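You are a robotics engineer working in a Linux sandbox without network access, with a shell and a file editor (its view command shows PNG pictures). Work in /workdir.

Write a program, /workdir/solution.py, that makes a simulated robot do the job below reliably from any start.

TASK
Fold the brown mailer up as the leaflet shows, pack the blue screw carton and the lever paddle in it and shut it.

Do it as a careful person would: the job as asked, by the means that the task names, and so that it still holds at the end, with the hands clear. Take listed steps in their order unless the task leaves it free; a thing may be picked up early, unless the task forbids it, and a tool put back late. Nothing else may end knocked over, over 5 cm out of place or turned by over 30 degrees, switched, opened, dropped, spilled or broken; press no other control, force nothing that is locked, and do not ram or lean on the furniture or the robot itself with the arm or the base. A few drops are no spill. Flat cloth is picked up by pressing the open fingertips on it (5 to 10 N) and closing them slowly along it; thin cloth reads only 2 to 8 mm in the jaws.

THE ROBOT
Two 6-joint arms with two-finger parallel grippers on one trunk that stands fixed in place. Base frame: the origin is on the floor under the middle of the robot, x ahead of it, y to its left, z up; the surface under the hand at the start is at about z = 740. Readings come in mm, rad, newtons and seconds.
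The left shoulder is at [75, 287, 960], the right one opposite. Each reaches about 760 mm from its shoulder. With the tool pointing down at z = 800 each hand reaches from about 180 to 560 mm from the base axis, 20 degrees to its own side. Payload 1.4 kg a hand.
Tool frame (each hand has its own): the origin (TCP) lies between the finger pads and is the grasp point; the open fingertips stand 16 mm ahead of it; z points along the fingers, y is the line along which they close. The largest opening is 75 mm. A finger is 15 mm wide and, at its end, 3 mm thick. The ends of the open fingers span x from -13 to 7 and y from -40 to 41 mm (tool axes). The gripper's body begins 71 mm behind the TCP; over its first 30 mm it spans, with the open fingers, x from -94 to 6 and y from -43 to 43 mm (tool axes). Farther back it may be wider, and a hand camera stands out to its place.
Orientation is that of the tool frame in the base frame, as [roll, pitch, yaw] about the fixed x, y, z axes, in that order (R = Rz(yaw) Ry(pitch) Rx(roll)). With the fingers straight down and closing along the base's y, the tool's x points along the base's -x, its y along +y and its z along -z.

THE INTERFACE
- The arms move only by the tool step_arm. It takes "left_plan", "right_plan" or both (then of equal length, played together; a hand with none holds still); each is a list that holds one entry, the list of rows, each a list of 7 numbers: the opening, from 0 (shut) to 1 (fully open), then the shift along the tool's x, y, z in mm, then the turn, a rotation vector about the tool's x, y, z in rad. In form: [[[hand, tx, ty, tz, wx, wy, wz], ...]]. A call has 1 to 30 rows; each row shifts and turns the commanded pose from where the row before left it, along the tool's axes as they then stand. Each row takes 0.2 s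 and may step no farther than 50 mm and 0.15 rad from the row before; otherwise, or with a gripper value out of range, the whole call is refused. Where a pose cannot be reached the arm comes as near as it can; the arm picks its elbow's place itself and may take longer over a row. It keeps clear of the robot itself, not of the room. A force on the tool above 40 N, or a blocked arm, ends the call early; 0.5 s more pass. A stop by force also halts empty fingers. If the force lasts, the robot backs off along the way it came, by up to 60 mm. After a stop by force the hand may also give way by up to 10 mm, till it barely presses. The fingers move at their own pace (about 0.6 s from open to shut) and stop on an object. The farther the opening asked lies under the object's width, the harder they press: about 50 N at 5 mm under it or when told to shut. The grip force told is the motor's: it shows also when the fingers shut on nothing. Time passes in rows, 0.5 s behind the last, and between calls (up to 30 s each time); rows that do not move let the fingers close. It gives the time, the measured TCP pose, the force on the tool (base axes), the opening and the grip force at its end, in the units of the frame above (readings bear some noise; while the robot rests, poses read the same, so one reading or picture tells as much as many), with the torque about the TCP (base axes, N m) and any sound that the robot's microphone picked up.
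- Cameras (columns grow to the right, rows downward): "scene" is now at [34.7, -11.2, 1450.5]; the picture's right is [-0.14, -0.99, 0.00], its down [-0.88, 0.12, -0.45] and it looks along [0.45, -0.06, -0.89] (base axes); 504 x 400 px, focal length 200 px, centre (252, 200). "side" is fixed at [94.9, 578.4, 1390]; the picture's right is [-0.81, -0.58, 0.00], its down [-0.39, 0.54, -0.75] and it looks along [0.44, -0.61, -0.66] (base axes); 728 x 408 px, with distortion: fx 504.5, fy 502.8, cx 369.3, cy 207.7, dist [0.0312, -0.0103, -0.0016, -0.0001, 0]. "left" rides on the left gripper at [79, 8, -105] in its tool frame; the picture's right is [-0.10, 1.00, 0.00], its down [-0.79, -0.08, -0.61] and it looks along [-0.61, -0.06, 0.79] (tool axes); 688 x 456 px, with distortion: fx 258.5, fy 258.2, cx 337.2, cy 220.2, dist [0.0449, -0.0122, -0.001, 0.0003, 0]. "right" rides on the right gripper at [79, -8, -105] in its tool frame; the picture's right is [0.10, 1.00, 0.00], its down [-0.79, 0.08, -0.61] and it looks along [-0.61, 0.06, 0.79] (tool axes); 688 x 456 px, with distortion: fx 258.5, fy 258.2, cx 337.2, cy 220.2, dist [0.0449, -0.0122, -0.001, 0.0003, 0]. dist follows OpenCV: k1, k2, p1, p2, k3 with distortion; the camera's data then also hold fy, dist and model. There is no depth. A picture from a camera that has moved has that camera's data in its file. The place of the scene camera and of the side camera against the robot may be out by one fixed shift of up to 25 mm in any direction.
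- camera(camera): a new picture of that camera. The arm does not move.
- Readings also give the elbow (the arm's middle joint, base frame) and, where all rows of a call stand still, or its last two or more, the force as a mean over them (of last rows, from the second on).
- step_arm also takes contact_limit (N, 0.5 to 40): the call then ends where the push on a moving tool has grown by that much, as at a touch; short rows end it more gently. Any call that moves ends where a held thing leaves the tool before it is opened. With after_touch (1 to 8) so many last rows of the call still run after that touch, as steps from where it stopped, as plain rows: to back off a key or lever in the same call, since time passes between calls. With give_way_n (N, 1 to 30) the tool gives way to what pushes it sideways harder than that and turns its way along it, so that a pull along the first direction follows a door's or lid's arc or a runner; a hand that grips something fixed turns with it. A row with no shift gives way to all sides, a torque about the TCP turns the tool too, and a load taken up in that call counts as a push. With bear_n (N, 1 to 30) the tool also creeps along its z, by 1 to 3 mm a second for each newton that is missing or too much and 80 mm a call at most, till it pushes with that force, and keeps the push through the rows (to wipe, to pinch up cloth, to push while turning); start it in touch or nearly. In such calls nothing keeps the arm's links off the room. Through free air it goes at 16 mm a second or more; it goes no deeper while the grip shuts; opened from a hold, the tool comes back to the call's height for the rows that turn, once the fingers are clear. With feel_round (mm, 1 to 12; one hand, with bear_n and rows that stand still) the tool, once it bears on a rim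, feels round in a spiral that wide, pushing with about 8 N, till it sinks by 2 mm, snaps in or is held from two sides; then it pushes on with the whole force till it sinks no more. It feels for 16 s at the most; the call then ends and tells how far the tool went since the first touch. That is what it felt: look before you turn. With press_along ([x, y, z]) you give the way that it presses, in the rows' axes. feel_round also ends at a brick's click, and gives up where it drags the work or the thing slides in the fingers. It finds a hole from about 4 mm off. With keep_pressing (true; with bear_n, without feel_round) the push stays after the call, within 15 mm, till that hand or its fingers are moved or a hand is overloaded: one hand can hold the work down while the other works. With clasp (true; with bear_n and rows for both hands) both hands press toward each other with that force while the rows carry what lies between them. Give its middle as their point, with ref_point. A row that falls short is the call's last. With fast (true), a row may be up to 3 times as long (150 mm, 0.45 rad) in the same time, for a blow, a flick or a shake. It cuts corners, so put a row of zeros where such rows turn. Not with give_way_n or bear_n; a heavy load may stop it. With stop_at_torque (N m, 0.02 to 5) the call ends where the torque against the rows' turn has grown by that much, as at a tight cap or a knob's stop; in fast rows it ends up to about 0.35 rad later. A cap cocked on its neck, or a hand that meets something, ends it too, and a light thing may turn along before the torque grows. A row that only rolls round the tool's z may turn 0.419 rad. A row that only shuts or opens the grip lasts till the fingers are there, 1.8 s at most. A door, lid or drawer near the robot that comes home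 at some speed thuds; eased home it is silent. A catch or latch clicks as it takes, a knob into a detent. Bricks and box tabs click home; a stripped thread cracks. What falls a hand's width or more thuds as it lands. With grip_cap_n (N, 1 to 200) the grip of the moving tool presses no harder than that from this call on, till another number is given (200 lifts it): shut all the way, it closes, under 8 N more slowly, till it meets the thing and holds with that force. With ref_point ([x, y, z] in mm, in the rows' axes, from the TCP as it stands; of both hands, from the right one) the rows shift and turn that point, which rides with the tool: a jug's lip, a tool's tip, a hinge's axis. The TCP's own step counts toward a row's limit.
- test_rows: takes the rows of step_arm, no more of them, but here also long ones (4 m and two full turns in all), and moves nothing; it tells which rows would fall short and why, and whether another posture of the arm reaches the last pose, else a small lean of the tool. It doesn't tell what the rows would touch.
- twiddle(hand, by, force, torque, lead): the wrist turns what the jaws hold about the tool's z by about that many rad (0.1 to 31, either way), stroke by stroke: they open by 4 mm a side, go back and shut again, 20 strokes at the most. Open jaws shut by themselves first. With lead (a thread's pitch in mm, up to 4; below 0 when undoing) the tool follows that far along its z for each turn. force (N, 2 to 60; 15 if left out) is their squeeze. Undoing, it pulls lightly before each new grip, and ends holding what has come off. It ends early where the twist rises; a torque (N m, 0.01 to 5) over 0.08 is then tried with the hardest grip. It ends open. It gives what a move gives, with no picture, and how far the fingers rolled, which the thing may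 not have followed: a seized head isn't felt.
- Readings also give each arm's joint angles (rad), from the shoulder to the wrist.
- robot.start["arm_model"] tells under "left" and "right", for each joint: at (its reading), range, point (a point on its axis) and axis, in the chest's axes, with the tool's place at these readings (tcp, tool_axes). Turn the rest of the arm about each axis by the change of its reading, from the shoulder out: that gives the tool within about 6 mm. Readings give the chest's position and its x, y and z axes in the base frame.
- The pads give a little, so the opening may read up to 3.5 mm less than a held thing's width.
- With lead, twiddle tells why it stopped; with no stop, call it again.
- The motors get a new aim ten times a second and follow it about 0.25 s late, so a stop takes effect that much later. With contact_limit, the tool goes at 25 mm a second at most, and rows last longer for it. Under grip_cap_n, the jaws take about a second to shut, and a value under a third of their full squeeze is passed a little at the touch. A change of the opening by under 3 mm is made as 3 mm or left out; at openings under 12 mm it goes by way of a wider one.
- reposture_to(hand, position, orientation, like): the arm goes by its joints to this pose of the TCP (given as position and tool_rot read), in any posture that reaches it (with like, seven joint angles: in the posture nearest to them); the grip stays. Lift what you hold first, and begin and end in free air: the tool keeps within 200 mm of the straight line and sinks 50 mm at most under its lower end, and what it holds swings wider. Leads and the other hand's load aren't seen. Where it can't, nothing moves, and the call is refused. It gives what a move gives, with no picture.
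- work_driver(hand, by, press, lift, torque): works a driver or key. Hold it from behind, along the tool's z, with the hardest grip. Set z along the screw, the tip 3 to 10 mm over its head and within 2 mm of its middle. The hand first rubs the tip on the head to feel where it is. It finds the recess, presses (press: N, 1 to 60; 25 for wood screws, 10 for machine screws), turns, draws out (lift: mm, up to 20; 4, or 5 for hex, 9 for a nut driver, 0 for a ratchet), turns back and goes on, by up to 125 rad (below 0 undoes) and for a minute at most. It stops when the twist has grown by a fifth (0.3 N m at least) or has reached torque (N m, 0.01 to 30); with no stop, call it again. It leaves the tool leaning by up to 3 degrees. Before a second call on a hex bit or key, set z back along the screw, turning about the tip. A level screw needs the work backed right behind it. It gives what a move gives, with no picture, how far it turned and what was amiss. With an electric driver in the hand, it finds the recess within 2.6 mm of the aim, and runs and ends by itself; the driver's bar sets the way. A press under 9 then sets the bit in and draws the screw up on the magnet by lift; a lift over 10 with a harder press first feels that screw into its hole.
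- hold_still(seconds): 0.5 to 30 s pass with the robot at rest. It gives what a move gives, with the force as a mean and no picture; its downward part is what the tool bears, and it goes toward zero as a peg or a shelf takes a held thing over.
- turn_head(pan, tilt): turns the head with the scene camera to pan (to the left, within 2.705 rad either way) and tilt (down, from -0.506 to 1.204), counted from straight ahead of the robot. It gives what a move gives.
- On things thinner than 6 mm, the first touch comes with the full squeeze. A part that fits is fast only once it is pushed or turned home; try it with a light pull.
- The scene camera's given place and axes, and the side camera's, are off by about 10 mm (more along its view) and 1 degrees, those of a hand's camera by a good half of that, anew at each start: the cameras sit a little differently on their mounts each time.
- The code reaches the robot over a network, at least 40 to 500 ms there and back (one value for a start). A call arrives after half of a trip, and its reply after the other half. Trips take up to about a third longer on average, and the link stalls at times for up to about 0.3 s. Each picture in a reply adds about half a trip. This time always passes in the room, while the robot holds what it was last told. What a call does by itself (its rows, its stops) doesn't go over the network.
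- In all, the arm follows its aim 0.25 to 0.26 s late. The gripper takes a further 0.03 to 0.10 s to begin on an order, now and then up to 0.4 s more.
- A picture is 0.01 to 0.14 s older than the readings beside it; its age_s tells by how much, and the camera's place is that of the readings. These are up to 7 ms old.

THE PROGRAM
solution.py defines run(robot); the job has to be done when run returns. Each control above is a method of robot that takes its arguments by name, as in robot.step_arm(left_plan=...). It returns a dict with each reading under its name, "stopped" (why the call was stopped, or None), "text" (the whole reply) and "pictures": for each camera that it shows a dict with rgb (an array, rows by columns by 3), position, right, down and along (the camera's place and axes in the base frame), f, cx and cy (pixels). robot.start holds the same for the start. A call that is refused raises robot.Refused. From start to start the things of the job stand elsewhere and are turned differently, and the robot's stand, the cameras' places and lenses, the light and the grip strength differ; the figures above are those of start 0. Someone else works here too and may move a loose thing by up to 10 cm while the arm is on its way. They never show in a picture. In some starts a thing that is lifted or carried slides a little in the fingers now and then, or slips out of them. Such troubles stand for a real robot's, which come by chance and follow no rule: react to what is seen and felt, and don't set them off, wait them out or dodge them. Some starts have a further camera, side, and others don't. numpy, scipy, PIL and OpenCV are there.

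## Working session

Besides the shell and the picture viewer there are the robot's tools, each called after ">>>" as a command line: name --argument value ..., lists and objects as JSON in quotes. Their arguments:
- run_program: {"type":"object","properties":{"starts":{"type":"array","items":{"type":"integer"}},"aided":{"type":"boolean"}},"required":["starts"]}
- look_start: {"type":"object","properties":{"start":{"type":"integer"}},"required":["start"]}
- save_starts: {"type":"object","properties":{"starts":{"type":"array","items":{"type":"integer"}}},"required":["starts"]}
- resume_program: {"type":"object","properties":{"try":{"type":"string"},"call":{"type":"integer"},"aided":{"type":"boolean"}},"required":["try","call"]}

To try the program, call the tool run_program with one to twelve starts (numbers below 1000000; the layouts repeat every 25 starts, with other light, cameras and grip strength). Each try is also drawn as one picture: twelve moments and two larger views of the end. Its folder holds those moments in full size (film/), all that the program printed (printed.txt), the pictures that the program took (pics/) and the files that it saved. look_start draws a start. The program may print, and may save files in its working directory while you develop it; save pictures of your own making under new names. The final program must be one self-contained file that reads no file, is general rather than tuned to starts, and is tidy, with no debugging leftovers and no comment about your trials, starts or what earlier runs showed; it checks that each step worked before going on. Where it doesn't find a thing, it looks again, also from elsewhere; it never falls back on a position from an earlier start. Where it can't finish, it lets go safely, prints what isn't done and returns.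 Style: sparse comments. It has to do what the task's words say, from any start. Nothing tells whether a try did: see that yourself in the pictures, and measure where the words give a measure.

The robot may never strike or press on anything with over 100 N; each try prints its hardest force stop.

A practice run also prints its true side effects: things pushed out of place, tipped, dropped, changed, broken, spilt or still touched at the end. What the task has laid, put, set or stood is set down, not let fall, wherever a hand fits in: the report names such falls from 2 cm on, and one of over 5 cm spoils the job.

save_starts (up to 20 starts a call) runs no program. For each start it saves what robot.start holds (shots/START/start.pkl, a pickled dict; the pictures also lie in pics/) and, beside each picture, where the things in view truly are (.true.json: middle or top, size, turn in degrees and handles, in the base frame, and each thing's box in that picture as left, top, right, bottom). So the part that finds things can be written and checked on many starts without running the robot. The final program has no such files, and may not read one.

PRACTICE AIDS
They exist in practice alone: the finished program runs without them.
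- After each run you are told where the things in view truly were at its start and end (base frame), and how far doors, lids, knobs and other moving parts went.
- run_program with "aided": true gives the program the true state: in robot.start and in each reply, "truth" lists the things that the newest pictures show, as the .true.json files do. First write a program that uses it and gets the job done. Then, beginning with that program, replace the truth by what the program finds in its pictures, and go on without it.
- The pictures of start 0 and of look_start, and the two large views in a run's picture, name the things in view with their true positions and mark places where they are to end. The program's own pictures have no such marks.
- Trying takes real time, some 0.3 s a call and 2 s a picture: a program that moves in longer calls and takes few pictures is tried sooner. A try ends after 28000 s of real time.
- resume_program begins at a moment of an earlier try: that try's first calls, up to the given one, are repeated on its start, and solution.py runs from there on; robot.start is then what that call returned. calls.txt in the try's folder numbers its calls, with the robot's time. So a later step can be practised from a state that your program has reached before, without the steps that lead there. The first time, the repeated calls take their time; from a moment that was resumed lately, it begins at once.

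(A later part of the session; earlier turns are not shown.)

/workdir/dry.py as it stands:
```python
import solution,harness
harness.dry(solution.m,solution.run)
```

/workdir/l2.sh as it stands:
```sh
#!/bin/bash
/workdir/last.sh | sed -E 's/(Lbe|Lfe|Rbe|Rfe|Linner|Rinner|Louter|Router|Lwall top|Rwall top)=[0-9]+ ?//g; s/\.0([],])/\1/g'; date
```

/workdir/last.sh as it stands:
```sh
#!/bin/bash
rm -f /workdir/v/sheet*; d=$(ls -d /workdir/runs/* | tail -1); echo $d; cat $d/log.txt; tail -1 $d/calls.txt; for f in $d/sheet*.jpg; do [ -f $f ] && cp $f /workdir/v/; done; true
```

```bash
cd /workdir; ./l2.sh; cat dev/p3_job.py
```

```text
/workdir/runs/075_start8
#396 arc 34 49 1.0 | box [393, 5, 741] -87.0 0 | back=91 front=90 lid=25 tuck flap=36
     tip [40.7  1.  -1.1] goal [41.8  0.  -5.9] rot err [ 0.3  1.8 -0.7] F [  3.  -12.   14.7] open 56.2 grip 0.0
#397 arc 67 44 1.0 | box [393, 5, 741] -87.0 0 | back=91 front=90 lid=26 tuck flap=68
     tip [17.  -0.1 13. ] goal [17.3  0.   9.4] rot err [-0.1  1.5 -0.1] F [-9.2 -4.   7.2] open 56.2 grip 0.0
#398 arc 106 43 1.0 | box [393, 5, 741] -87.0 0 | back=91 lid=26 tuck flap=105
     tip [-11.6  -1.6  13.2] goal [-7.4  0.   8.8] rot err [ 0.1  1.1 -0.1] F [-4.7  8.6 -9.9] open 56.4 grip 0.8
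#399 arc 122 41 1.0 | box [394, 4, 742] -87.0 0 | back=91 lid=26 tuck flap=120
     tip [-21.5  -2.2   7.1] goal [-17.    0.    3.9] rot err [-0.1  0.5  0.3] F [ -4.9   8.8 -13.1] open 56.4 grip 0.7
#401 left | box [394, 4, 741] -87.0 0 | back=91 front=90 lid=26 tuck flap=66
     tip [51.5 -3.3  2.4] goal [48.5 -2.2  7.1] rot err [-0.7  0.  -0.8] F [8.1 0.2 3.8] open 56.3 grip 0.0
#403 swung | box [393, 5, 741] -88.0 0 | back=90 front=90 tuck flap=66
     tip [-70.5  56.6 103.2] goal [-70.5  54.8 104.7] rot err [-0.6 -0.2  0.1] F [-2.   4.8 -7.2] open 2.5 grip 28.9
#407 truth | box [393, 5, 742] -88.0 0 | back=90 front=90 tuck flap=66
     believed box was off by [-0. -1.] -0.0
#410 arc 10 50 1.0 | box [391, 6, 742] -89.0 0 | back=90 Rwing=13 tuck flap=66
     tip [ 49.5  -0.3 -19.6] goal [ 50.3   0.  -21.2] rot err [0.2 0.4 0. ] F [-0.5  8.3 15.3] open 56.1 grip 0.0
#411 arc 40 47 1.0 | box [390, 6, 742] -89.0 0 | back=90 Rwing=41 
     tip [35.8 -0.5  2.5] goal [33.9  0.   1.5] rot err [-0.1 -0.2 -0.2] F [-2.5  8.9 12.9] open 56.2 grip 0.1
#412 arc 75 42 1.0 | box [390, 6, 742] -89.0 0 | back=90 Rwing=75 
     tip [11.   0.1 12.6] goal [12.2  0.  10.4] rot err [-0.2  0.4 -0.4] F [  2.2  -0.6 -11.8] open 56.2 grip 0.0
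#413 arc 109 39 1.0 | box [392, 6, 742] -88.0 0 | Rwing=110 tuck flap=66
     tip [-12.6  -0.7   8.7] goal [-12.    0.    6.9] rot err [-0.8 -0.1  0.1] F [ -1.1  -1.  -14.2] open 56.3 grip 0.0
#414 wing in | box [393, 5, 742] -87.0 0 | Rwing=142 tuck flap=66
     tip [-21.6  -2.3   7.5] goal [-25.   0.   8.] rot err [-0.6 -0.7  0.1] F [ -4.8  -1.9 -11.7] open 19.8 grip 0.6
#416 truth | box [393, 5, 742] -87.0 0 | back=90 Rwing=140 
     believed box was off by [0. 0.] -1.0
== checkpoint right call 416 t 767.4
#418 left | box [393, 5, 741] -88.0 0 | back=90 Rwing=138 tuck flap=66
     tip [60.7  1.  -3.7] goal [57.9  3.1  0.2] rot err [-0.  -0.1  0.3] F [-2.5  1.6  2.6] open 30.2 grip 0.0
#419 truth | box [393, 5, 741] -88.0 0 | back=90 Rwing=138 
     believed box was off by [0. 0.] 1.0
#422 arc 9 51 1.0 | box [389, 5, 741] -84.0 0 | back=90 Lwing=4 Rwing=136 tuck flap=66
     tip [ 50.2  -0.5 -20.4] goal [ 50.3   0.  -21.2] rot err [-1.1  0.8  0.4] F [-6.6 -6.2 21.1] open 56.3 grip 0.0
#423 arc 50 51 1.0 | box [380, 10, 741] -72.0 0 | Lwing=2 lid=4 Rwing=97 
     tip [32.6  2.6 11.5] goal [34.6  0.   0.9] rot err [2.3 1.2 0.6] F [-9.9 -7.1 23.1] open 56.3 grip 0.0
#424 arc 88 40 1.0 | box [376, 11, 741] -70.0 0 | back=90 lid=4 Rwing=90 tuck flap=66
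     tip [ 1.7  0.2 12.1] goal [ 4.7  0.  10.8] rot err [0.7 0.8 0.6] F [-4.7  0.1 -1.3] open 56.3 grip 0.1
#425 arc 135 31 1.0 | box [376, 11, 741] -69.0 0 | back=90 lid=4 Rwing=89 tuck flap=66
     tip [-21.6  -7.7  -6. ] goal [-17.    0.    3.9] rot err [-3.7  1.   1.4] F [-8.3  2.6 -1.4] open 56.3 grip 0.1
#426 wing in | box [376, 11, 741] -69.0 0 | back=90 lid=4 Rwing=89 tuck flap=66
     tip [-28.2  -2.3   3.2] goal [-25.   0.   8.] rot err [-1.5  0.4  0.8] F [-4.5  1.5 -3.8] open 19.6 grip 0.0
#427 truth | box [376, 11, 741] -69.0 0 | back=90 lid=4 Rwing=89 tuck flap=66
     believed box was off by [11.6 13.8] -19.0
== checkpoint left call 427 t 784.9
Traceback (most recent call last):
  File "/workdir/dev/harness.py", line 70, in run
    try: f(robot)
         ~^^^^^^^
  File "solution.py", line 16, in run
    j.swing_lid([L,R],43,2)
    ~~~~~~~~~~~^^^^^^^^^^^^
  File "/workdir/dev/p3_job.py", line 430, in swing_lid
    self.follow({arm: [self.lid(a) @ arm.grasp for a in steps] for arm in arms}, push={arm: down(weight) for arm in arms}, rest=2)
    ~~~~~~~~~~~^^^^^^^^^^^^^^^^^^^^^^^^^^^^^^^^^^^^^^^^^^^^^^^^^^^^^^^^^^^^^^^^^^^^^^^^^^^^^^^^^^^^^^^^^^^^^^^^^^^^^^^^^^^^^^^^^^^
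  File "/workdir/dev/p1_core.py", line 313, in follow
    aims[arm] = arm.aims(path, forces)
                ~~~~~~~~^^^^^^^^^^^^^^
  File "/workdir/dev/p1_core.py", line 224, in aims
    raise Failed(f"the {self.name} hand cannot reach {np.round(T[:3, 3])}")
prog.Failed: the left hand cannot reach [360.  70. 839.]

== checkpoint end call 427 t 784.9
real s 111.9 {'step_arm': array([ 33., 108.,  60.]), 'camera': array([4., 4., 0.])}
427 785.3 s camera
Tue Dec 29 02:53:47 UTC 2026


# ---------------------------------------------------------------- the job

class Job(Rig):
    def __init__(self, robot):
        super().__init__(robot)
        self.views, self.blanks, self.tips = [], [], {}
        self.box = None

    def at(self, x, y, z, heading=0, pitch=0, roll=0):
        """A fingertip pose in the box's frame; heading counts from the direction of the lid."""
        return self.box @ pose([x, y, z], facing(90 + heading, pitch, roll))

    def where(self, arm):
        return apply(inv(self.box), arm.tip()[:3, 3])

    def parked(self, arm):
        return pose([290, arm.side * 420, 950], facing(arm.side * 10))

    def park(self, *arms):
        self.travel({arm: [raised(arm.goal, max(0, 900 - arm.goal[2, 3])), self.parked(arm)] for arm in arms or self.arms})

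    def find_blank(self):
        self.park()
        for pan, tilt in ((0, 1.1), (0.25, 1.0), (-0.25, 1.0)):
            self.take(self.robot.turn_head(pan=pan, tilt=tilt))
            self.scene = self.look()
            blank = search_blank(self.scene)
            if blank is not None:
                self.box = fit_blank([self.scene], blank, outline(), (4, 3, 2))[0]
                return
        raise Failed("the flat mailer is not in sight")

    def viewpoint(self, arm, target, height, swing, lean, sway):
        """A pose from which the hand's camera sees the target above its own fingers."""
        spot = target + height * UP
        for _ in range(4):
            T = arm.leaning(spot, arm.bearing(spot) + arm.side * swing, lean, arm.side * sway)
            camera = T @ pose(-TIP) @ arm.mount
            ray = camera[:3, :3] @ [0, -0.3, 1]
            spot = spot + 0.8 * (target - camera[:3, 3] - ray * (target[2] - camera[2, 3]) / ray[2])
            spot[0] = max(spot[0], 260)
        return T

    def survey(self, stations):
        """Both hands look at the flat blank from several sides; this calibrates them."""
        model, index = outline(), len(self.blanks)
        self.blanks.append(self.box)
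        middle = apply(self.box, [0, 50, 0])
        for arm in self.arms:
            pictures = []
            for dx, dy, *station in stations:
                T = self.viewpoint(arm, middle + [dx, arm.side * dy, 0], *station)
                self.travel({arm: T})
                pictures.append(self.look(arm))
                fit = fit_camera(pictures[-1], inv(self.box) @ pictures[-1].place, model)
                if fit:
                    self.views.append((pictures[-1], *fit, index))
            if arm not in self.tips:
                self.tips[arm] = fingertip_pixels(pictures)
            self.park(arm)
        self.blanks, misfit = calibrate(self.arms, self.views, self.tips, self.blanks)
        self.box = self.blanks[-1]
        note("calibration", np.round(misfit, 1), *(np.round(a.cal, 1) for a in self.arms))
        for arm in self.arms:
            arm.goal = arm.tip()


STATIONS = [(-60, 110, 150, 0, 0, 0), (-40, 60, 110, 50, 5, -20), (0, 30, 130, 95, 10, 10), (0, -40, 70, 30, 25, 15),
            (-70, 0, 100, -20, -10, -10), (-30, 30, 140, -60, 10, 15), (20, 90, 90, -95, 20, -10), (-40, 120, 60, -20, 30, 0),
            (-90, 20, 60, -50, 5, 15)]


def down(force):
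    return np.array([0, 0, -float(force), 0, 0, 0])


class Fork:
    """Poses of a hand whose jaws open across a crease: u runs along the flat flap, z out of the card."""

    def __init__(self, arm, frame, way=None, pitch=0):
        self.frame, self.pitch = frame, pitch
        self.floor = CARD / 2 + 5.5 * abs(np.sin(np.radians(pitch)))
        self.way = way or (1 if wrap(yaw_of(frame) - arm.bearing(frame[:3, 3])) < 0 else -1)
        self.force = arm.strength(self(0, 0, 0, 70), 28)

    def __call__(self, u, z, lean=0, width=0, pitch=None, along=0):
        """The inner fingertip at (u, z); lean points the fingers outward."""
        a = np.radians(lean)
        spot = [u + width / 2 * np.cos(a), self.way * along, z + width / 2 * np.sin(a)]
        return self.frame @ pose(spot, facing(90 * self.way, self.pitch if pitch is None else pitch, -self.way * lean))

    def weight(self, T, downward, inward, offset):
        """A push, in shares of the full one, that acts that far toward the inner finger."""
        force = -self.force * (downward * UP + inward * self.frame[:3, 0])
        return np.r_[force, np.cross(T[:3, 1] * self.way * offset, force)]


Item = namedtuple("Item", "name size hold squeeze slot")
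CARTON = Item("screw carton", (75, 46, 21), 0, 12, -30)
PADDLE = Item("lever paddle", (85, 37, 17), 14, 20, 35)


class Folder(Job):
    angles = {}

    def hinge(self, name, along=0):
        return self.box @ folded(self.angles)[PANELS[name][0]] @ CREASES[name][0] @ pose([0, along, 0])

    def approach(self, goals, height=70, **options):
        """Travels to well above the poses and comes down to just over them."""
        self.travel({arm: raised(T, height) for arm, T in goals.items()}, **options)
        self.move({arm: raised(T, 7) for arm, T in goals.items()}, step=18, free=False)

    def land(self, goals, force, **options):
        self.follow({arm: [raised(T, z) for z in (4, 1.5, 0, 0)] for arm, T in goals.items()},
                    push={arm: [down(f * force) for f in (0, 0.2, 0.6, 1)] for arm in goals}, **options)

    def rise(self, *arms, height=70):
        self.follow({arm: [raised(arm.tip(), z) for z in (0, 4, 15, 40, height)] for arm in arms})

    def plant(self, arm, fork, u):
        """Stands the open fingers astride a flap with the weight on the inner one, just behind the crease."""
        T = fork(u, fork.floor, -2.3, 75)
        self.move({arm: raised(T, 6)}, step=12, free=False, grips={arm: [1]}, grip_cap_n=200, exact=1.5)
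        self.follow({arm: [raised(T, h) for h in (3, 0, 0)]}, push={arm: [fork.weight(T, f, 0, 0) for f in (0.05, 0.25, 0.55)]})
        for _ in range(2):
            self.follow({arm: [arm.tip()]}, push={arm: fork.weight(T, 1, 0.1, 22)})
        return Fork(arm, arm.tip() @ inv(T) @ fork.frame @ pose([u, 0, 0]), fork.way, fork.pitch)

    def squeeze(self, arm, fork, width):
        T = fork(0, fork.floor, -2.5, width)
        self.follow({arm: [T]}, push={arm: fork.weight(T, 1, 0.14, 0.3 * width)}, grips={arm: [0]}, grip_cap_n=0.44 * fork.force, rest=3)

    def stroke(self, arm, fork, top):
        """Tips a squeezed flap up by rolling the hand over the inner finger, lets go and rolls back."""
        held = arm.opening
        path = [fork(0, fork.floor, a, held) for a in [0, 4, 9, *np.linspace(15, top, 2 + int((top - 15) / 7))]]
        self.follow({arm: path}, push={arm: [fork.weight(T, 1, 0.16, held / 2) for T in path]})
        dbg('stroke', arm, fork.frame)
        if arm.opening < 8 and held < 60:
            return
        widths = np.r_[np.linspace(arm.opening, 75, 2 + int((75 - arm.opening) / 20))[1:], 75]
        path = [fork(0, fork.floor, top, w) for w in widths] + [fork(0, fork.floor, a, 75) for a in np.linspace(top, -2.3, 2 + int(top / 7))[1:]]
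        self.follow({arm: path}, push={arm: [fork.weight(T, 0.85, 0, 30) for T in path]}, grips={arm: widths / 75}, grip_cap_n=200)

    def pinch_up(self, arm, fork):
        """Goes on shutting the jaws, so that the flap's edge climbs the outer finger till the flap stands."""
        for _ in range(8):
            before = arm.opening
            if before < 7:
                return True
            widths = np.maximum(arm.opening - np.array([4, 8, 12]), CARD)
            path = [fork(0, fork.floor, 0, w) for w in widths]
            self.follow({arm: path}, push={arm: [fork.weight(T, min(1, 0.5 + w / 75), 0.08, w / 2) for T, w in zip(path, widths)]}, rest=0)
            dbg('pinching', arm, fork.frame)
            if arm.opening > before - 2:
                return False

    def carry(self, arm, fork, goal):
        """Slides the mailer to goal by the standing wall in the jaws."""
        grip = inv(self.box) @ fork(-CARD / 2, 4, 0, CARD)
        distance, angle = gap(self.box, goal)
        count = 2 + int(max(distance / 20, angle / 0.09))
        self.follow({arm: [raised(between(self.box, goal, k / count) @ grip, 5) for k in range(count + 1)] + [goal @ grip]}, rest=2)
        B = arm.tip() @ inv(grip)
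        self.box = flat(B[0, 3], B[1, 3], yaw_of(B))
        self.jaws({arm: 0.8}, grip_cap_n=200)
        self.rise(arm, height=100)

    def slant(self, spot, azimuth=0, lean=0, heading=0):
        """A fingertip pose in the box's frame, the fingers leant toward azimuth; both angles count left from the lid's way."""
        toward = about(UP, 90 + azimuth)
        return self.box @ pose(spot, toward @ about([0, -1, 0], lean) @ toward.T @ facing(90 + heading))

    def hold(self, arm, T):
        """Pins the card to the table with the shut fingers."""
        force = arm.strength(T)
        note('hold', force)
        self.approach({arm: T}, grips={arm: [0]}, grip_cap_n=200)
        self.follow({arm: [raised(T, h) for h in (4, 1, 0, 0)]}, push={arm: [down(f) for f in (0, 3, 7, 10)]})
        self.bear(arm, force)

    def release(self, arm, height=60):
        arm.press = 0
        self.follow({arm: [raised(arm.tip(), z) for z in (0, 6, 16, 35, height)]}, push={arm: [down(f) for f in (8, 0, 0, 0, 0)]})

    def fork(self, arm, frame, top, way=None):
        """The most upright way for this hand to work across a crease, or None."""
        for pitch in (0, 6, -6, 12, -12, 18, -18, 24, -24, 30, -30, 35):
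            fork = Fork(arm, frame, way, pitch)
            poses = [raised(fork(-5, 3, 0, 75), 70), fork(-10, 3, 0, 0), fork(5, 3, top + 4, 75), fork(-10, 3, top + 4, 60)]
            if all(arm.reaches(T) for T in poses):
                return fork

    def lift(self, arm, fork, length, tops):
        u = max(-8, length - 70)
        self.approach({arm: fork(u, fork.floor, -2.3, 75)}, grips={arm: [1]})
        note('lift', fork.pitch, fork.force)
        fork = self.plant(arm, fork, u)
        for top in tops:
            self.squeeze(arm, fork, length - u - 2)
            if DRY[0]: arm.opening = 64
            self.stroke(arm, fork, top)
        return fork

    def sweep(self, arm, crease, stations, orient, stiffness, step=14, rest=1):
< truncated lines 276-357 >
...sag, -6, 3 + int(sag / 5))]
        self.travel({arm: raised(path[0], 55)}, grips={arm: [0.45]})
        self.move({arm: path[0]}, step=18, free=False)
        self.jaws({arm: 0}, grip_cap_n=14)
        dbg('ear pinched', arm, None)
        self.follow({arm: path[1:]}, push={arm: self.box[:3, :3] @ [0, -1.5 * f, -3]}, rest=2)
        dbg('righted', arm, None)

    def let_go(self, arm, opening=0.35, height=70):
        arm.press = 0
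        T = arm.tip()
        self.follow({arm: [T] * 4 + [raised(T, 1)] * 2}, grips={arm: [arm.grip] * 3 + [opening]}, grip_cap_n=200)
        self.rise(arm, height=height)

    def steady(self, arm):
        """One hand pins the floor on its own side, clear of walls and lid."""
        s = -arm.side
        T = self.slant([s * 30, -19, 4], s * 60, 28, s * 22)
        self.travel({arm: [raised(arm.goal, max(0, TABLE + 110 - arm.goal[2, 3])), raised(T, 110)]}, grips={arm: [0]})
        self.hold(arm, T)

    def lift_side(self, arm):
        s = -arm.side
        self.lift(arm, Fork(arm, self.hinge(("inner", s), -30 * s), s, 14), 65.3, (28, 30))
        self.rise(arm, height=95)

    def roll_side(self, arm):
        s = -arm.side
        fork = Fork(arm, self.hinge(("outer", s)), s)
        start = fork(*ROLL[0][:6])
        self.travel({arm: raised(start, 85)}, grips={arm: [0]})
        self.move({arm: start}, step=15, free=False)
        self.trace(arm, fork, ROLL[:9])
        dbg('over', arm, fork.frame, (arm.name,))
        self.trace(arm, fork, ROLL[8:], rest=2)
        dbg('in', arm, fork.frame, (arm.name,))
        return self.latch(arm, fork.frame)

    def latch(self, arm, crease):
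        """Works the tabs into their slots: the rail behind the fingers drags the rim down, the jaws draw the tabs over."""
        outward, clicks = crease[:3, 0], self.clicks

        def drag(weight, inward, opening, cap, lean=0, tips=6):
            T = arm.tip()
            T = pose(T[:3, 3] - 2.5 * UP + 0.2 * (tips - inward) * outward, about(crease[:3, 1], -lean) @ T[:3, :3])
            force = -weight * UP - inward * outward
            self.follow({arm: [T]}, push={arm: np.r_[force + tips * outward, np.cross(T[:3, :3] @ RAIL, force)]},
                        grips={arm: [opening / 75]}, grip_cap_n=cap, rest=2)
            dbg(f'drag {weight} {inward} {opening} {cap}', arm, crease)

        drag(12, 0, 15, 200, tips=0)
        drag(20, 2, 15, 200, tips=0)
        drag(22, 8, 15, 200, tips=0)
        for _ in range(4):
            drag(20, 6, 0, 28, tips=8)
            drag(20, 6, 0, 200, tips=8)
            for _ in range(3):
                if self.clicks == clicks:
                    drag(24, 14, 0, 2, lean=2)
            if self.clicks == clicks:
                drag(24, 10, 22, 200, tips=0)
            if self.clicks > clicks:
                return True

    def clamp_side(self, arm):
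        """Takes the finished side wall between the jaws and holds the mailer down by it."""
        s = -arm.side
        T = self.at(s * 89.5, 0, 30, 0, 24)
        self.travel({arm: [raised(arm.goal, max(0, TABLE + 100 - arm.goal[2, 3])), raised(T, 70)]}, grips={arm: [0.5]}, grip_cap_n=200)
        self.move({arm: T}, step=18, free=False)
        self.jaws({arm: 0}, grip_cap_n=25)
        self.bear(arm, 16)

    def grasp_pose(self, arm, item, place):
        """How this hand takes the item across its width, or None."""
        for roll in (0, 6, 12, 18, 24):
            for flip in sorted((0, 180), key=lambda a: abs(wrap(yaw_of(place) + a - arm.bearing(place[:3, 3])))):
                toward = np.sign(wrap(arm.bearing(place[:3, 3]) - yaw_of(place) - flip))
                T = place @ pose([item.hold, 0, 5 + 0.3 * roll], facing(flip, 20, toward * roll))
                if arm.reaches(T) and arm.reaches(raised(T, 25)):
                    return T

    def pick(self, arm, item, T):
        self.travel({arm: arm.above(T, 75)}, grips={arm: [1]}, grip_cap_n=200)
        self.move({arm: raised(T, 22)}, step=18, exact=2.5)
        self.move({arm: T}, step=8, free=False)
        self.jaws({arm: 0}, grip_cap_n=item.squeeze)
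        dbg('picked', arm, None)
        return abs(arm.opening - item.size[1] + 1.5) < 6

    def put(self, arm, item, T, over):
        """Carries the held item low to the poses in over, sets it down at T and lets go."""
        self.move({arm: raised(arm.goal, 18)}, step=9, free=False, carrying=True)
        self.travel({arm: over}, carrying=True)
        self.move({arm: raised(T, 25)}, step=18, free=False, exact=3, carrying=True)
        dbg('over', arm, None)
        self.follow({arm: [raised(T, h) for h in (17, 10, 5, 2, 0, -2)]}, push={arm: [down(f) for f in (0, 0, 0, 0, 2, 4)]})
        dbg('set', arm, None)
        T = arm.tip()
        self.follow({arm: [T] * 2}, grips={arm: [(item.size[1] + 12) / 75]}, grip_cap_n=200, rest=2)
        self.rise(arm, height=95)

    def pack(self, arm, item, place):
        T = self.grasp_pose(arm, item, place)
        self.pick(arm, item, T)
        grip = inv(place) @ arm.tip()
        goal = min((self.box @ pose([item.slot, 2, CARD], about(UP, a)) @ grip for a in (90, -90)), key=lambda G: gap(G, self.at(0, 0, 0))[1])
        beside = pose(apply(self.box, [-arm.side * 190, -10, 25]), goal[:3, :3])
        self.put(arm, item, goal, [beside, raised(beside, 65), raised(goal, 85)])

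    def wing_fork(self, arm, along, pitch):
        s = -arm.side
        return Fork(arm, self.hinge(("wing", s), s * along), s, pitch)

    def take_lid(self, arm):
        """Pinches the lid and its flat wing from the side, which stands the lid upright."""
        self.angles = {"back": 90, "lid": 0}
        fork = self.wing_fork(arm, -28, -20)
        self.travel({arm: arm.near(fork(76, 16, -90, 75, along=10))}, grips={arm: [1]}, grip_cap_n=200)
        self.move({arm: fork(-14, 16, -90, 75)}, step=18, exact=2.5)
        dbg('astride', arm, fork.frame)
        widths = (66, 57, 48, 39, 30, 21, 12)
        self.follow({arm: [fork(-14, min(16, w / 2), -90, w) for w in widths]}, grips={arm: [w / 75 for w in widths]}, rest=0)
        self.jaws({arm: 0}, grip_cap_n=30)
        dbg('lid pinched', arm, fork.frame)
        arm.grasp = inv(self.lid()) @ arm.tip()

    def lid(self, angle=None):
        return self.box @ folded(self.angles if angle is None else {"back": 90, "lid": angle})["lid"]

    def follow_lid(self, arm):
        """Takes the box's place from the hand that holds its lid."""
        B = arm.tip() @ inv(arm.grasp) @ inv(folded(self.angles)["lid"])
        hinge = apply(B, [0, 50, 120]) - about(UP, yaw_of(B)) @ [0, 50, 0]
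        self.box = flat(*hinge[:2], yaw_of(B))
        arm.goal = self.lid() @ arm.grasp

    def swing_lid(self, arms, angle, weight=8):
        """Turns the lid to this angle by the hands that hold it."""
        steps = np.linspace(self.angles["lid"], angle, 3 + int(abs(angle - self.angles["lid"]) / 6))[1:]
        self.follow({arm: [self.lid(a) @ arm.grasp for a in steps] for arm in arms}, push={arm: down(weight) for arm in arms}, rest=2)
        self.angles = {**self.angles, "lid": angle}
        dbg('swung', arms[0], None)

    def fold_flap(self, arm, crease, start, end, stiffness):
        """One finger pushes a flap of the lid round its crease, while the other passes behind the lid."""
        def station(angle, radius, width=56, push=1.0):
            c, s = np.cos(np.radians(angle)), np.sin(np.radians(angle))
            force = push * np.clip(20 + angle, 0, 29 + 0.4 * angle) * stiffness / radius
            return radius * c, radius * s, np.interp(angle, (0, 100), (-78, -90)), width, crease.pitch, 0, -s * force, c * force

        angle, radius, push = start - 26, 47, 1.0
        first = station(angle, radius, push=0)
        outside = crease(first[0] + 34, *first[1:4])
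        self.travel({arm: [arm.near(outside @ pose([0, 0, -30])), outside]}, grips={arm: [56 / 75]}, grip_cap_n=200)
        self.move({arm: crease(*first[:4])}, step=18, exact=2.5)
        for _ in range(8):
            goal = min(angle + 34, end)
            self.trace(arm, crease, [station(angle, radius, push=push), station(goal, np.interp(goal, (0, 120), (46, 36)), push=push)], step=9)
            u, _, z = apply(inv(crease.frame), arm.tip()[:3, 3]) + [0, 0, 28]
            before, angle, radius = angle, np.degrees(np.arctan2(z, u)), np.hypot(u, z)
            dbg(f'arc {angle:.0f} {radius:.0f} {push:.1f}', arm, crease.frame)
            push += 0.4 * (angle < before + 16)
            if angle > end - 12:
                return station(angle, radius)
        raise Failed("a flap of the lid does not fold")

    def fold_tuck(self, arm):
        crease = Fork(arm, self.hinge("tuck", -25), 1, 20)
        self.fold_flap(arm, crease, 22, 118, 2.5)
        self.leave_flap(arm, crease, 56)

    def fold_wing(self, arm):
        """Folds this hand's wing well in and keeps it between the jaws, against the lid."""
        crease = self.wing_fork(arm, -18, -17)
        last = self.fold_flap(arm, crease, 0, 118, 1.7)
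        self.trace(arm, crease, [last, (-21, 28, -90, 31, -17, 0, -1.5, -1), (-25, 18, -90, 20, -17, 0, -1, 0)], step=8, rest=2)
        dbg('wing in', arm, crease.frame)
        arm.grasp = inv(self.lid()) @ arm.goal

    def ridge(self, arm, elevation):
        return Fork(arm, self.lid(90 - elevation) @ CREASES["tuck"][0] @ pose([0, -30, 0]), 1, 15)

    def shut_lid(self, arm, holder):
        """Leads the tuck flap in behind the front wall and presses the lid home."""
        crease = self.ridge(arm, 47)
        T = crease(*RIDGE[0][:6])
        self.travel({arm: [arm.near(arm.goal @ pose([0, 0, -30])), arm.eased(self.slant([150, 0, 200], 70, 45, 90)), arm.near(T @ pose([0, 0, -35]))]},
                    grips={arm: [RIDGE[0][3] / 75]}, grip_cap_n=200)
        self.move({arm: T}, step=15, exact=2)
        dbg('astride', arm, crease.frame)
        self.trace(arm, crease, RIDGE[:3], step=8)
        dbg('ridge', arm, crease.frame)
        self.trace(arm, crease, RIDGE[2:], step=8, rest=2)
        dbg('ridge', arm, crease.frame)
        T = arm.goal
        self.follow({arm: [arm.tip()]}, push={arm: 2.5 * T[:3, 2]})
        self.leave_flap(holder, self.wing_fork(holder, -18, -17), 23)
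        self.travel({holder: [holder.near(holder.goal @ pose([0, 0, -30])), self.parked(holder)]})
        dbg('holder gone', arm, None)
        self.box = pose((arm.tip()[:3, 3] - T[:3, 3]) * [1, 1, 0]) @ self.box
        self.follow({arm: [self.ridge(arm, e)(*RIDGE[-1][:6]) for e in np.linspace(44, 18, 9)]}, push={arm: down(2.5)})
        dbg('entered', arm, None)
        T = arm.tip()
        finger = np.array([0, np.sign(T[:3, 1] @ self.box[:3, 1]), 0])
        spot, upright = apply(T, finger * arm.opening / 2), self.at(0, 0, 0, 90, 15, -6)

        def on_finger(rows):
            path, pushes = [], []
            for place, width, share, weight in rows:
                R = between(T, upright, share)[:3, :3]
                force = -weight * (UP + 0.3 * (place[2] > TABLE + 72) * self.box[:3, 1])
                path.append(pose(place - R @ finger * width / 2, R))
                pushes.append(np.r_[force, np.cross(R @ finger * width / 2, force)])
            self.follow({arm: path}, push={arm: pushes}, grips={arm: [row[1] / 75 for row in rows]})
            dbg(f'on finger {np.round(apply(inv(self.box), apply(arm.tip(), finger * arm.opening / 2)))} {np.round(apply(inv(self.box), place))}', arm, None)

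        on_finger([(spot, w, share, 3.5) for w, share in ((38, 0.12), (41, 0.27), (44, 0.42), (47, 0.56))])
        on_finger([(spot, w, share, 3.5) for w, share in ((52, 0.7), (58, 0.85), (64, 1), (70, 1))])
        home = spot - 4 * self.box[:3, 1] + (TABLE + 70 - spot[2]) * UP
        on_finger([(spot + (home - spot) * t, 70, 1, 5 + 3 * t) for t in (0.25, 0.5, 0.75, 1)])
        for force in (10, 18):
            T = raised(arm.tip(), -2)
            self.follow({arm: [T]}, push={arm: np.r_[-force * UP, np.cross(T[:3, :3] @ finger * 35, -force * UP)]}, rest=2)
            dbg('press', arm, None)
        self.release(arm, 70)

    def leave_flap(self, arm, fork, width=30):
        arm.press = 0
        T = arm.tip()
        self.follow({arm: [T] * 3}, grips={arm: [arm.grip, width / 75]}, grip_cap_n=200)
        self.follow({arm: [pose(T[:3, 3] + d * fork.frame[:3, 0], T[:3, :3]) for d in (6, 14, 24, 36, 50, 70)]})
        dbg('left', arm, fork.frame)

    def trace(self, arm, fork, stations, step=12, **options):
        """Takes the inner fingertip through stations: a fork's six numbers, then the push along u and z."""
        rows = []
        for a, b in zip(stations, stations[1:]):
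            change = np.subtract(b, a)
            count = 1 + int(max(np.abs(change[:6]) / [step, step, 7, 16, 7, step]))
            rows += [a + change * k / count for k in range(1, count + 1)]
        self.follow({arm: [fork(*row[:6]) for row in rows]}, push={arm: [fork.frame[:3, :3] @ [row[6], 0, row[7]] for row in rows]},
                    grips={arm: [row[3] / 75 for row in rows]}, **options)


# How far the back (1) and front (-1) walls tend to lean outward, in degrees.
SAG = {1: 14, -1: 5}

# For each stroke: how many stations to go back by, then stations of the fingertip's height, angle and radius
# with the azimuth, lean and heading of the fingers.
EAR_PATHS = {
    1: [(0, [(22, -66, 64, 95, 44, -10), (24, -46, 36, 95, 44, -10), (26, -12, 28, 95, 46, -12), (28, 32, 25, 88, 50, -18), (28, 76, 26, 78, 53, -24)]),
        (4, [(28, 6, 56, 88, 50, 88), (28, 22, 33, 88, 50, 88), (28, 60, 26, 85, 50, 85), (26, 90, 26, 75, 50, 80), (22, 118, 26, 60, 50, 75),
             (18, 140, 27, 50, 48, 75), (15, 158, 29, 42, 46, 68)])],
    -1: [(4, [(14, -75, 48, 48, 36, 60), (14, -45, 35, 48, 36, 60), (16, -12, 29, 50, 40, 60), (18, 32, 26, 60, 45, 60), (18, 76, 26, 75, 44, 60),
              (15, 118, 28, 92, 36, 60), (12, 156, 30, 120, 27, 60)])],
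}

# The inner fingertip's way round a side wall's crease: u, z, lean, jaw width, pitch, along, push along u and z.
ROLL = [(160, 8, -52, 0, 20, 10, 0, 0), (108, 3, -52, 0, 20, 10, -0.8, 0), (97, 21, -52, 0, 22, 10, -0.5, 0.5),
        (75, 44, -46, 0, 30, 15, -0.7, 0.9), (42, 73, -38, 0, 40, 22, -1.3, 0.7), (42, 73, -38, 50, 40, 22, -1.3, 0.7),
        (2, 86, -32, 50, 46, 28, -2, 0), (-21, 85, -26, 50, 48, 30, -2, -1.2), (-36, 75, -22, 50, 48, 30, -1, -2.5),
        (-36, 62, -18, 48, 48, 30, 0, -3), (-33, 45, -10, 42, 48, 30, 0.5, -3), (-24, 30, -3, 30, 48, 32, 0.5, -2),
        (-18, 24, 0, 22, 49, 33, 0, -2), (-11, 21, 0, 15, 49, 33, 0, -4)]
RAIL = np.array([4, 0, -87])

# The same for the front fingertip round the tuck flap's crease, with the other fingertip ending on the lid.
RIDGE = [(32, 33, -136, 60, 15, 0, 0, 0), (16, 42, -136, 64, 15, 0, -1, 0.5), (1, 42, -134, 61, 15, 0, -3, 0),
         (-12, 38, -129, 50, 15, 0, -4.5, -0.5), (-22, 31, -123, 38, 15, 0, -4.5, 0.5)]
```

```bash
cd /workdir; sed -n 200,290p dev/p3_job.py; cat dev/harness.py; cat chk.sh l2.sh last.sh
```

```text
        note('lift', fork.pitch, fork.force)
        fork = self.plant(arm, fork, u)
        for top in tops:
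            self.squeeze(arm, fork, length - u - 2)
            if DRY[0]: arm.opening = 64
            self.stroke(arm, fork, top)
        return fork

    def sweep(self, arm, crease, stations, orient, stiffness, step=14, rest=1):
        """Pushes a flap round its crease; a station is (place along the crease, angle, radius).

        orient is the hand's orientation, or one for each station.
        """
        turns = [pose(R=R) for R in np.broadcast_to(orient, (len(stations), 3, 3))]
        path, pushes = [], []
        for a, b, A, B in zip(stations, stations[1:], turns, turns[1:]):
            length = max(abs(b[0] - a[0]), np.radians(abs(b[1] - a[1])) * b[2], abs(b[2] - a[2]))
            count = 1 + int(max(length / step, gap(A, B)[1] / 0.12))
            rub = 0.3 * np.clip((b[2] - a[2]) / 10, -1, 1)
            for t in np.arange(1, count + 1) / count:
                along, angle, radius = np.add(a, t * np.subtract(b, a))
                c, s = np.cos(np.radians(angle)), np.sin(np.radians(angle))
                path.append(pose(apply(crease, [radius * c, along, radius * s]), between(A, B, t)[:3, :3]))
                force = stiffness * np.clip(10 + angle, 0, 29 + 0.4 * angle) / radius * (b[1] > a[1])
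                pushes.append(crease[:3, :3] @ [-s + rub * c, 0, c + rub * s] * force)
        self.follow({arm: path}, push={arm: pushes}, rest=rest)

    def polar(self, arm, crease):
        x, _, z = apply(inv(crease), arm.tip()[:3, 3])
        return np.degrees(np.arctan2(z, x)) % 360, np.hypot(x, z)

    def flatten(self, arm, crease, goal=163):
        """Bears down on a wall that leans over the floor, so that it springs back no further than upright."""
        for share in (0.7, 1, 1, 1, 1):
            angle = np.radians(self.polar(arm, crease)[0])
            way = crease[:3, :3] @ [-np.sin(angle), 0, np.cos(angle)]
            self.follow({arm: [arm.tip()]}, push={arm: share * arm.strength(arm.tip(), 26) * way}, rest=2)
            dbg(f'flatten {np.round(self.polar(arm, crease))}', arm, crease)
            if self.polar(arm, crease)[0] > goal:
                break

    def fold_ear(self, arm, s, f):
        """Swings an ear flat against its wall; s is 1 on the right and f is 1 at the back."""
        x, z = np.array([s, 0, 0]), np.array([0, -f, 0])
        crease = self.box @ pose([s * 90, f * HALF_DEPTH, CARD / 2], about([1, 0, 0], -f * SAG[f]) @ np.c_[x, np.cross(z, x), z])
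        for k, (retreat, path) in enumerate(EAR_PATHS[f]):
            stations = [(s * f * height, angle, radius) for height, angle, radius, *_ in path]
            poses = [arm.eased(pose(apply(crease, about([0, -1, 0], angle) @ [radius, along, 0]),
                                    self.slant([0, 0, 0], s * azimuth, lean, s * heading)[:3, :3]))
                     for (along, angle, radius), (*_, azimuth, lean, heading) in zip(stations, path)]
            turns = [T[:3, :3] for T in poses]
            outside = pose(poses[0][:3, 3] + self.box[:3, :3] @ [s * 50, 0, 0], turns[0])
            if k == 0:
                self.travel({arm: arm.above(outside, 85)}, grips={arm: [0]})
            self.move({arm: [arm.above(outside, 40), poses[0]]}, step=22)
            dbg('start', arm, crease)
            self.sweep(arm, crease, stations, turns, 0.8, step=9, rest=2)
            dbg('end', arm, crease, ('scene',))
            if retreat:
                back = [(along, angle, radius + 6) for along, angle, radius in stations[:-retreat - 1:-1]]
                self.sweep(arm, crease, back, turns[:-retreat - 1:-1], 0, step=20, rest=0)
            self.follow({arm: [arm.tip() @ pose([0, 0, -d]) for d in (12, 35, 65)]}, rest=0)
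        dbg('back', arm, crease)

    def turn_ear(self, arm, s):
        """Takes a front ear between the nearly shut jaws, turns it in beyond square and leaves it square."""
        def fork(angle, radius, pitch, aside=0, height=41, sag=6):
            wall = self.box @ pose([s * 90, -HALF_DEPTH, CARD / 2], about([1, 0, 0], sag) @ about(UP, 90 - s * (90 - angle)))
            return wall @ pose([radius, s * aside, height], facing(0, pitch))

        start = fork(12, 24, -16, -24, sag=2)
        self.travel({arm: raised(start, 55)}, grips={arm: [0.72]})
        self.move({arm: start}, step=18, free=False, exact=3)
        dbg('start', arm, None)
        path = [fork(12, r, -16, aside, sag=3) for r, aside in ((27, -21), (30, -17), (33, -12), (35, -7), (36, -4))]
        self.follow({arm: path}, grips={arm: [0.6, 0.45, 0.3, 0.16, 0.06]}, rest=2)
        dbg('caught', arm, None)
        pitch = lambda angle: np.interp(angle, (12, 60, 110, 158), (-16, 4, 18, 24))
        self.follow({arm: [fork(a, 36 + a / 27, pitch(a)) for a in np.linspace(12, 163, 21)]}, rest=2)
        dbg('turned', arm, None)
        self.follow({arm: [fork(a, 40, 22, sag=sag) for a, sag in zip(np.linspace(148, 96, 6), np.linspace(6, 0, 6))]})
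        dbg('square', arm, None)
        self.follow({arm: [arm.tip()]}, grips={arm: [0.3]})
        self.rise(arm, height=70)

    def right_wall(self, arm, f, sag):
        """Takes the front or back wall by the ear on this hand's side and turns it upright."""
        s = -arm.side
        hinge = self.box @ pose([0, f * HALF_DEPTH, CARD / 2])
        grip = inv(hinge) @ self.at(s * 90, f * 27, 33, 0, 24 + 6 * f)
        path = [hinge @ pose(R=about([1, 0, 0], -f * a)) @ grip for a in np.linspace(sag, -6, 3 + int(sag / 5))]
"""dev only: builds the program from its parts, adds checkpoints, logging and debug pictures"""
import os, sys, pickle, types, glob, time, traceback
import numpy as np
np.set_printoptions(precision=1,suppress=True,linewidth=220)
def load():
    m=types.ModuleType('prog'); sys.modules['prog']=m; m.note=note; m.dbg=dbg; m.mark=mark; m.DRY=DRY
    for f in sorted(glob.glob('/workdir/dev/p[0-9]_*.py')): exec(compile(open(f).read(),f,'exec'),m.__dict__)
    return m
LOG=[None]
def note(*a):
    s=' '.join(str(round(float(x),1)) if isinstance(x,(float,np.floating)) else str(x) for x in a)
    if LOG[0] is None: print(s)
    else: LOG[0].write(s+'\n'); LOG[0].flush()
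class Wrap:
    def __init__(s,robot,n=0): s.r=robot; s.n=n; s.start=robot.start; s.Refused=robot.Refused; s.truth=robot.start.get('truth'); s.last=__import__('collections').defaultdict(int,robot.start); s.T={}
    def __getattr__(s,k):
        f=getattr(s.r,k)
        def g(**kw):
            prev=s.last; t=time.time(); r=f(**kw); s.n+=1; a=s.T.setdefault(k,[0,0,0]); a[0]+=1; a[1]+=time.time()-t; a[2]+=r.get('time_s',s.last.get('time_s',0))-s.last.get('time_s',0); TIMES.update(s.T)
            if r.get('truth'): s.truth=r['truth']; KNOW.update({t['name']:t for t in r['truth']})
            if 'time_s' in r: s.last=r
            for key in r:
                if key not in KNOWN and key!='stops so far' and not key.startswith('stopped') and not key.startswith(('left_','right_')) and 'joints allow' not in key: note('  [',s.n,key,':',r[key],']')
            if r.get('stopped'): note('  [',s.n,'STOPPED',r['stopped'][:70],'forces before',prev['left_contact_force'],prev['right_contact_force'],'after',r['left_contact_force'],r['right_contact_force'],']')
            return r
        return g
KNOWN={'stopped','text','time_s','chest position','chest axes','head pan, tilt','truth','pictures','taken'}
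def short(n): return n.replace('brown mailer ','').replace('right ','R').replace('left ','L').replace(' wall','').replace('front ear','fe').replace('back ear','be').replace('lid wing','wing')
def state(job,tag='',cams=('scene',)):
    """takes pictures (so the truth is fresh) and logs the true angles"""
    if DRY[0]: return {}
    T={t['name']:t for t in job.robot.truth or []} if not cams else {}
    for c in cams:
        p=job.look({'left':job.left,'right':job.right}.get(c)); SHOTS.append((f'{job.robot.n} {tag}',p.rgb,c))
        for t in job.robot.truth or []: T[t['name']]=t
        KNOW.update({t['name']:t for t in job.robot.truth or []})
        pickle.dump((p,dict(KNOW),job.box,tag),open(f'view_{job.robot.n}.pkl','wb'))
    m=T.get('brown mailer',{})
    note(f'#{job.robot.n}',tag,'| box',m.get('centre'),m.get('yaw'),m.get('tilt'),'|',' '.join(f"{short(n)}={t['now']:.0f}" for n,t in sorted(T.items()) if 'now' in t and abs(t['now'])>1.5))
    return T
SHOTS=[]; KNOW={}; TIMES={}
def sheet():
    import cv2
    if not SHOTS: return
    ims=[]
    for tag,rgb,c in SHOTS:
        rgb=np.asarray(rgb)
        if c=='scene': rgb=rgb[90:290,110:394]
        elif c!='side': rgb=rgb[60:340,130:544]
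        im=cv2.resize(rgb,(560,380),interpolation=cv2.INTER_CUBIC); im=(255*(im/255.)**0.8).astype(np.uint8)
        cv2.putText(im,tag,(5,20),0,0.6,(255,255,0),2); ims.append(im)
    for k in range(0,len(ims),12):
        P=ims[k:k+12]; P+=[P[0]*0]*(-len(P)%3)
        cv2.imwrite(f'sheet{k//12}.jpg',np.vstack([np.hstack(P[i:i+3]) for i in range(0,len(P),3)])[:,:,::-1],[1,88])
def mark(job,name):
    w=job.robot; job.robot=None
    for p in [v[0] for v in job.views]+[getattr(job,'scene',None)]:
        if p is not None and hasattr(p,'cache'): del p.cache
    pickle.dump((job,w.n),open(f'ck_{name}.pkl','wb')); job.robot=w
    note('== checkpoint',name,'call',w.n,'t',w.last.get('time_s'))
def begin(robot,m,ck=None):
    LOG[0]=open('log.txt','w')
    if ck is None: job=m.Job(Wrap(robot))
    else: job,n=pickle.load(open(f'/workdir/runs/{ck[0]}/ck_{ck[1]}.pkl','rb')); job.robot=Wrap(robot,n)
    JOB[0]=job; return job
JOB=[None]
def guard(f):
    def run(robot):
        t=time.time()
        try: f(robot)
        except Exception: note(traceback.format_exc()[-900:])
        finally: sheet(); JOB[0] and mark(JOB[0],'end'); note('real s',time.time()-t,{k:np.round(v) for k,v in TIMES.items()})
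    return run
class Dry:
    """offline stand-in: the arms go exactly where they are sent"""
    Refused=Exception; start={}
    def __getattr__(s,k): return lambda **kw:{}
def dry(m,run):
    """runs run(robot) without the robot, to check reach"""
    import harness, io
    import coll
    def send(self,aims,grips=None,**o):
        worst=[]
        for i in range(max(map(len,aims.values()))):
            for arm,q in aims.items():
                arm.aim=q[min(i,len(q)-1)]
                if grips and arm in grips: arm.grip=grips[arm][min(i,len(grips[arm])-1)]; arm.opening=75*arm.grip
            L,R=self.arms; worst.append(coll.clear(L,L.aim,L.grip,R,R.aim,R.grip))
        w=np.min(worst,0); ROWS[0]+=len(worst)+4
        if w.min()<15: note('  !! clearance arms/platform',w,[f'{f.name}:{f.lineno}' for f in traceback.extract_stack() if 'p3' in f.filename or 'solution' in f.filename])
        for arm,q in aims.items(): arm.q=arm.solve(GOAL.get(arm,arm.goal),q[-1])[0]-arm.cal[6:12]/1000
    GOAL={}; f0=m.Rig.follow
    def follow(self,paths,*a,**k): GOAL.update({x:p[-1] for x,p in paths.items()}); f0(self,paths,*a,**k)
    m.Rig.follow=follow; m.Rig.send=send; m.Rig.take=lambda s,r:r
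    DRY[0]=True; os.makedirs('/tmp/dry',exist_ok=True); os.chdir('/tmp/dry'); run(Dry()); print(open('log.txt').read()[-4000:],'robot s',ROWS[0]*0.2)
DRY=[False]; ROWS=[0]; TRACE=[]

def dbg(tag,arm=None,frame=None,cams=()):
    """logs true angles and the arm's tip (and tilt) in a frame"""
    j=JOB[0]; m=sys.modules['prog']
    if DRY[0]: return
    T=state(j,tag,cams)
    if arm is not None:
        F=m.inv(j.box if frame is None else frame); P=F@arm.tip(); G=F@arm.goal
        note('     tip',P[:3,3],'goal',G[:3,3],'rot err',np.degrees(m.turn_of(P[:3,:3]@G[:3,:3].T)),'F',F[:3,:3]@(np.linalg.solve(arm.jacobian(arm.q,m.TIP)[1].T,arm.lag()*m.STIFFNESS*1000))[:3],'open',arm.opening,'grip',j.robot.last[arm.name+'_grip_force'])
    return T
def cheat(j,cams=('scene',),tag='truth'):
    """box pose and angles from the truth (start 8 gauge)"""
    if DRY[0]: return
    m=sys.modules['prog']; T=state(j,tag,cams); b=T['brown mailer']; old=j.box
    j.box=m.flat(b['centre'][0]-14.8,b['centre'][1]-2.4,b['yaw']-0.3); D=m.inv(j.box)@old
    note('     believed box was off by',D[:2,3],m.yaw_of(D)); return T

def need(j,**want):
    """aborts an experiment unless these true angles are reached; resyncs the box"""
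    if DRY[0]: return
    cheat(j)
    A={short(n):t['now'] for n,t in KNOW.items() if 'now' in t}
    for k,v in want.items():
        if A.get(k,0)<v: raise Exception(f'abort: {k}={A.get(k)}')

def true(name,default=0):
    return next((t['now'] for n,t in KNOW.items() if short(n)==name),default)
#!/bin/bash
cd /workdir; python dry.py 2>&1 | grep -E '!!|Error|Failed|robot s|solution.py' | cut -c1-220
#!/bin/bash
/workdir/last.sh | sed -E 's/(Lbe|Lfe|Rbe|Rfe|Linner|Rinner|Louter|Router|Lwall top|Rwall top)=[0-9]+ ?//g; s/\.0([],])/\1/g'; date
#!/bin/bash
rm -f /workdir/v/sheet*; d=$(ls -d /workdir/runs/* | tail -1); echo $d; cat $d/log.txt; tail -1 $d/calls.txt; for f in $d/sheet*.jpg; do [ -f $f ] && cp $f /workdir/v/; done; true
```

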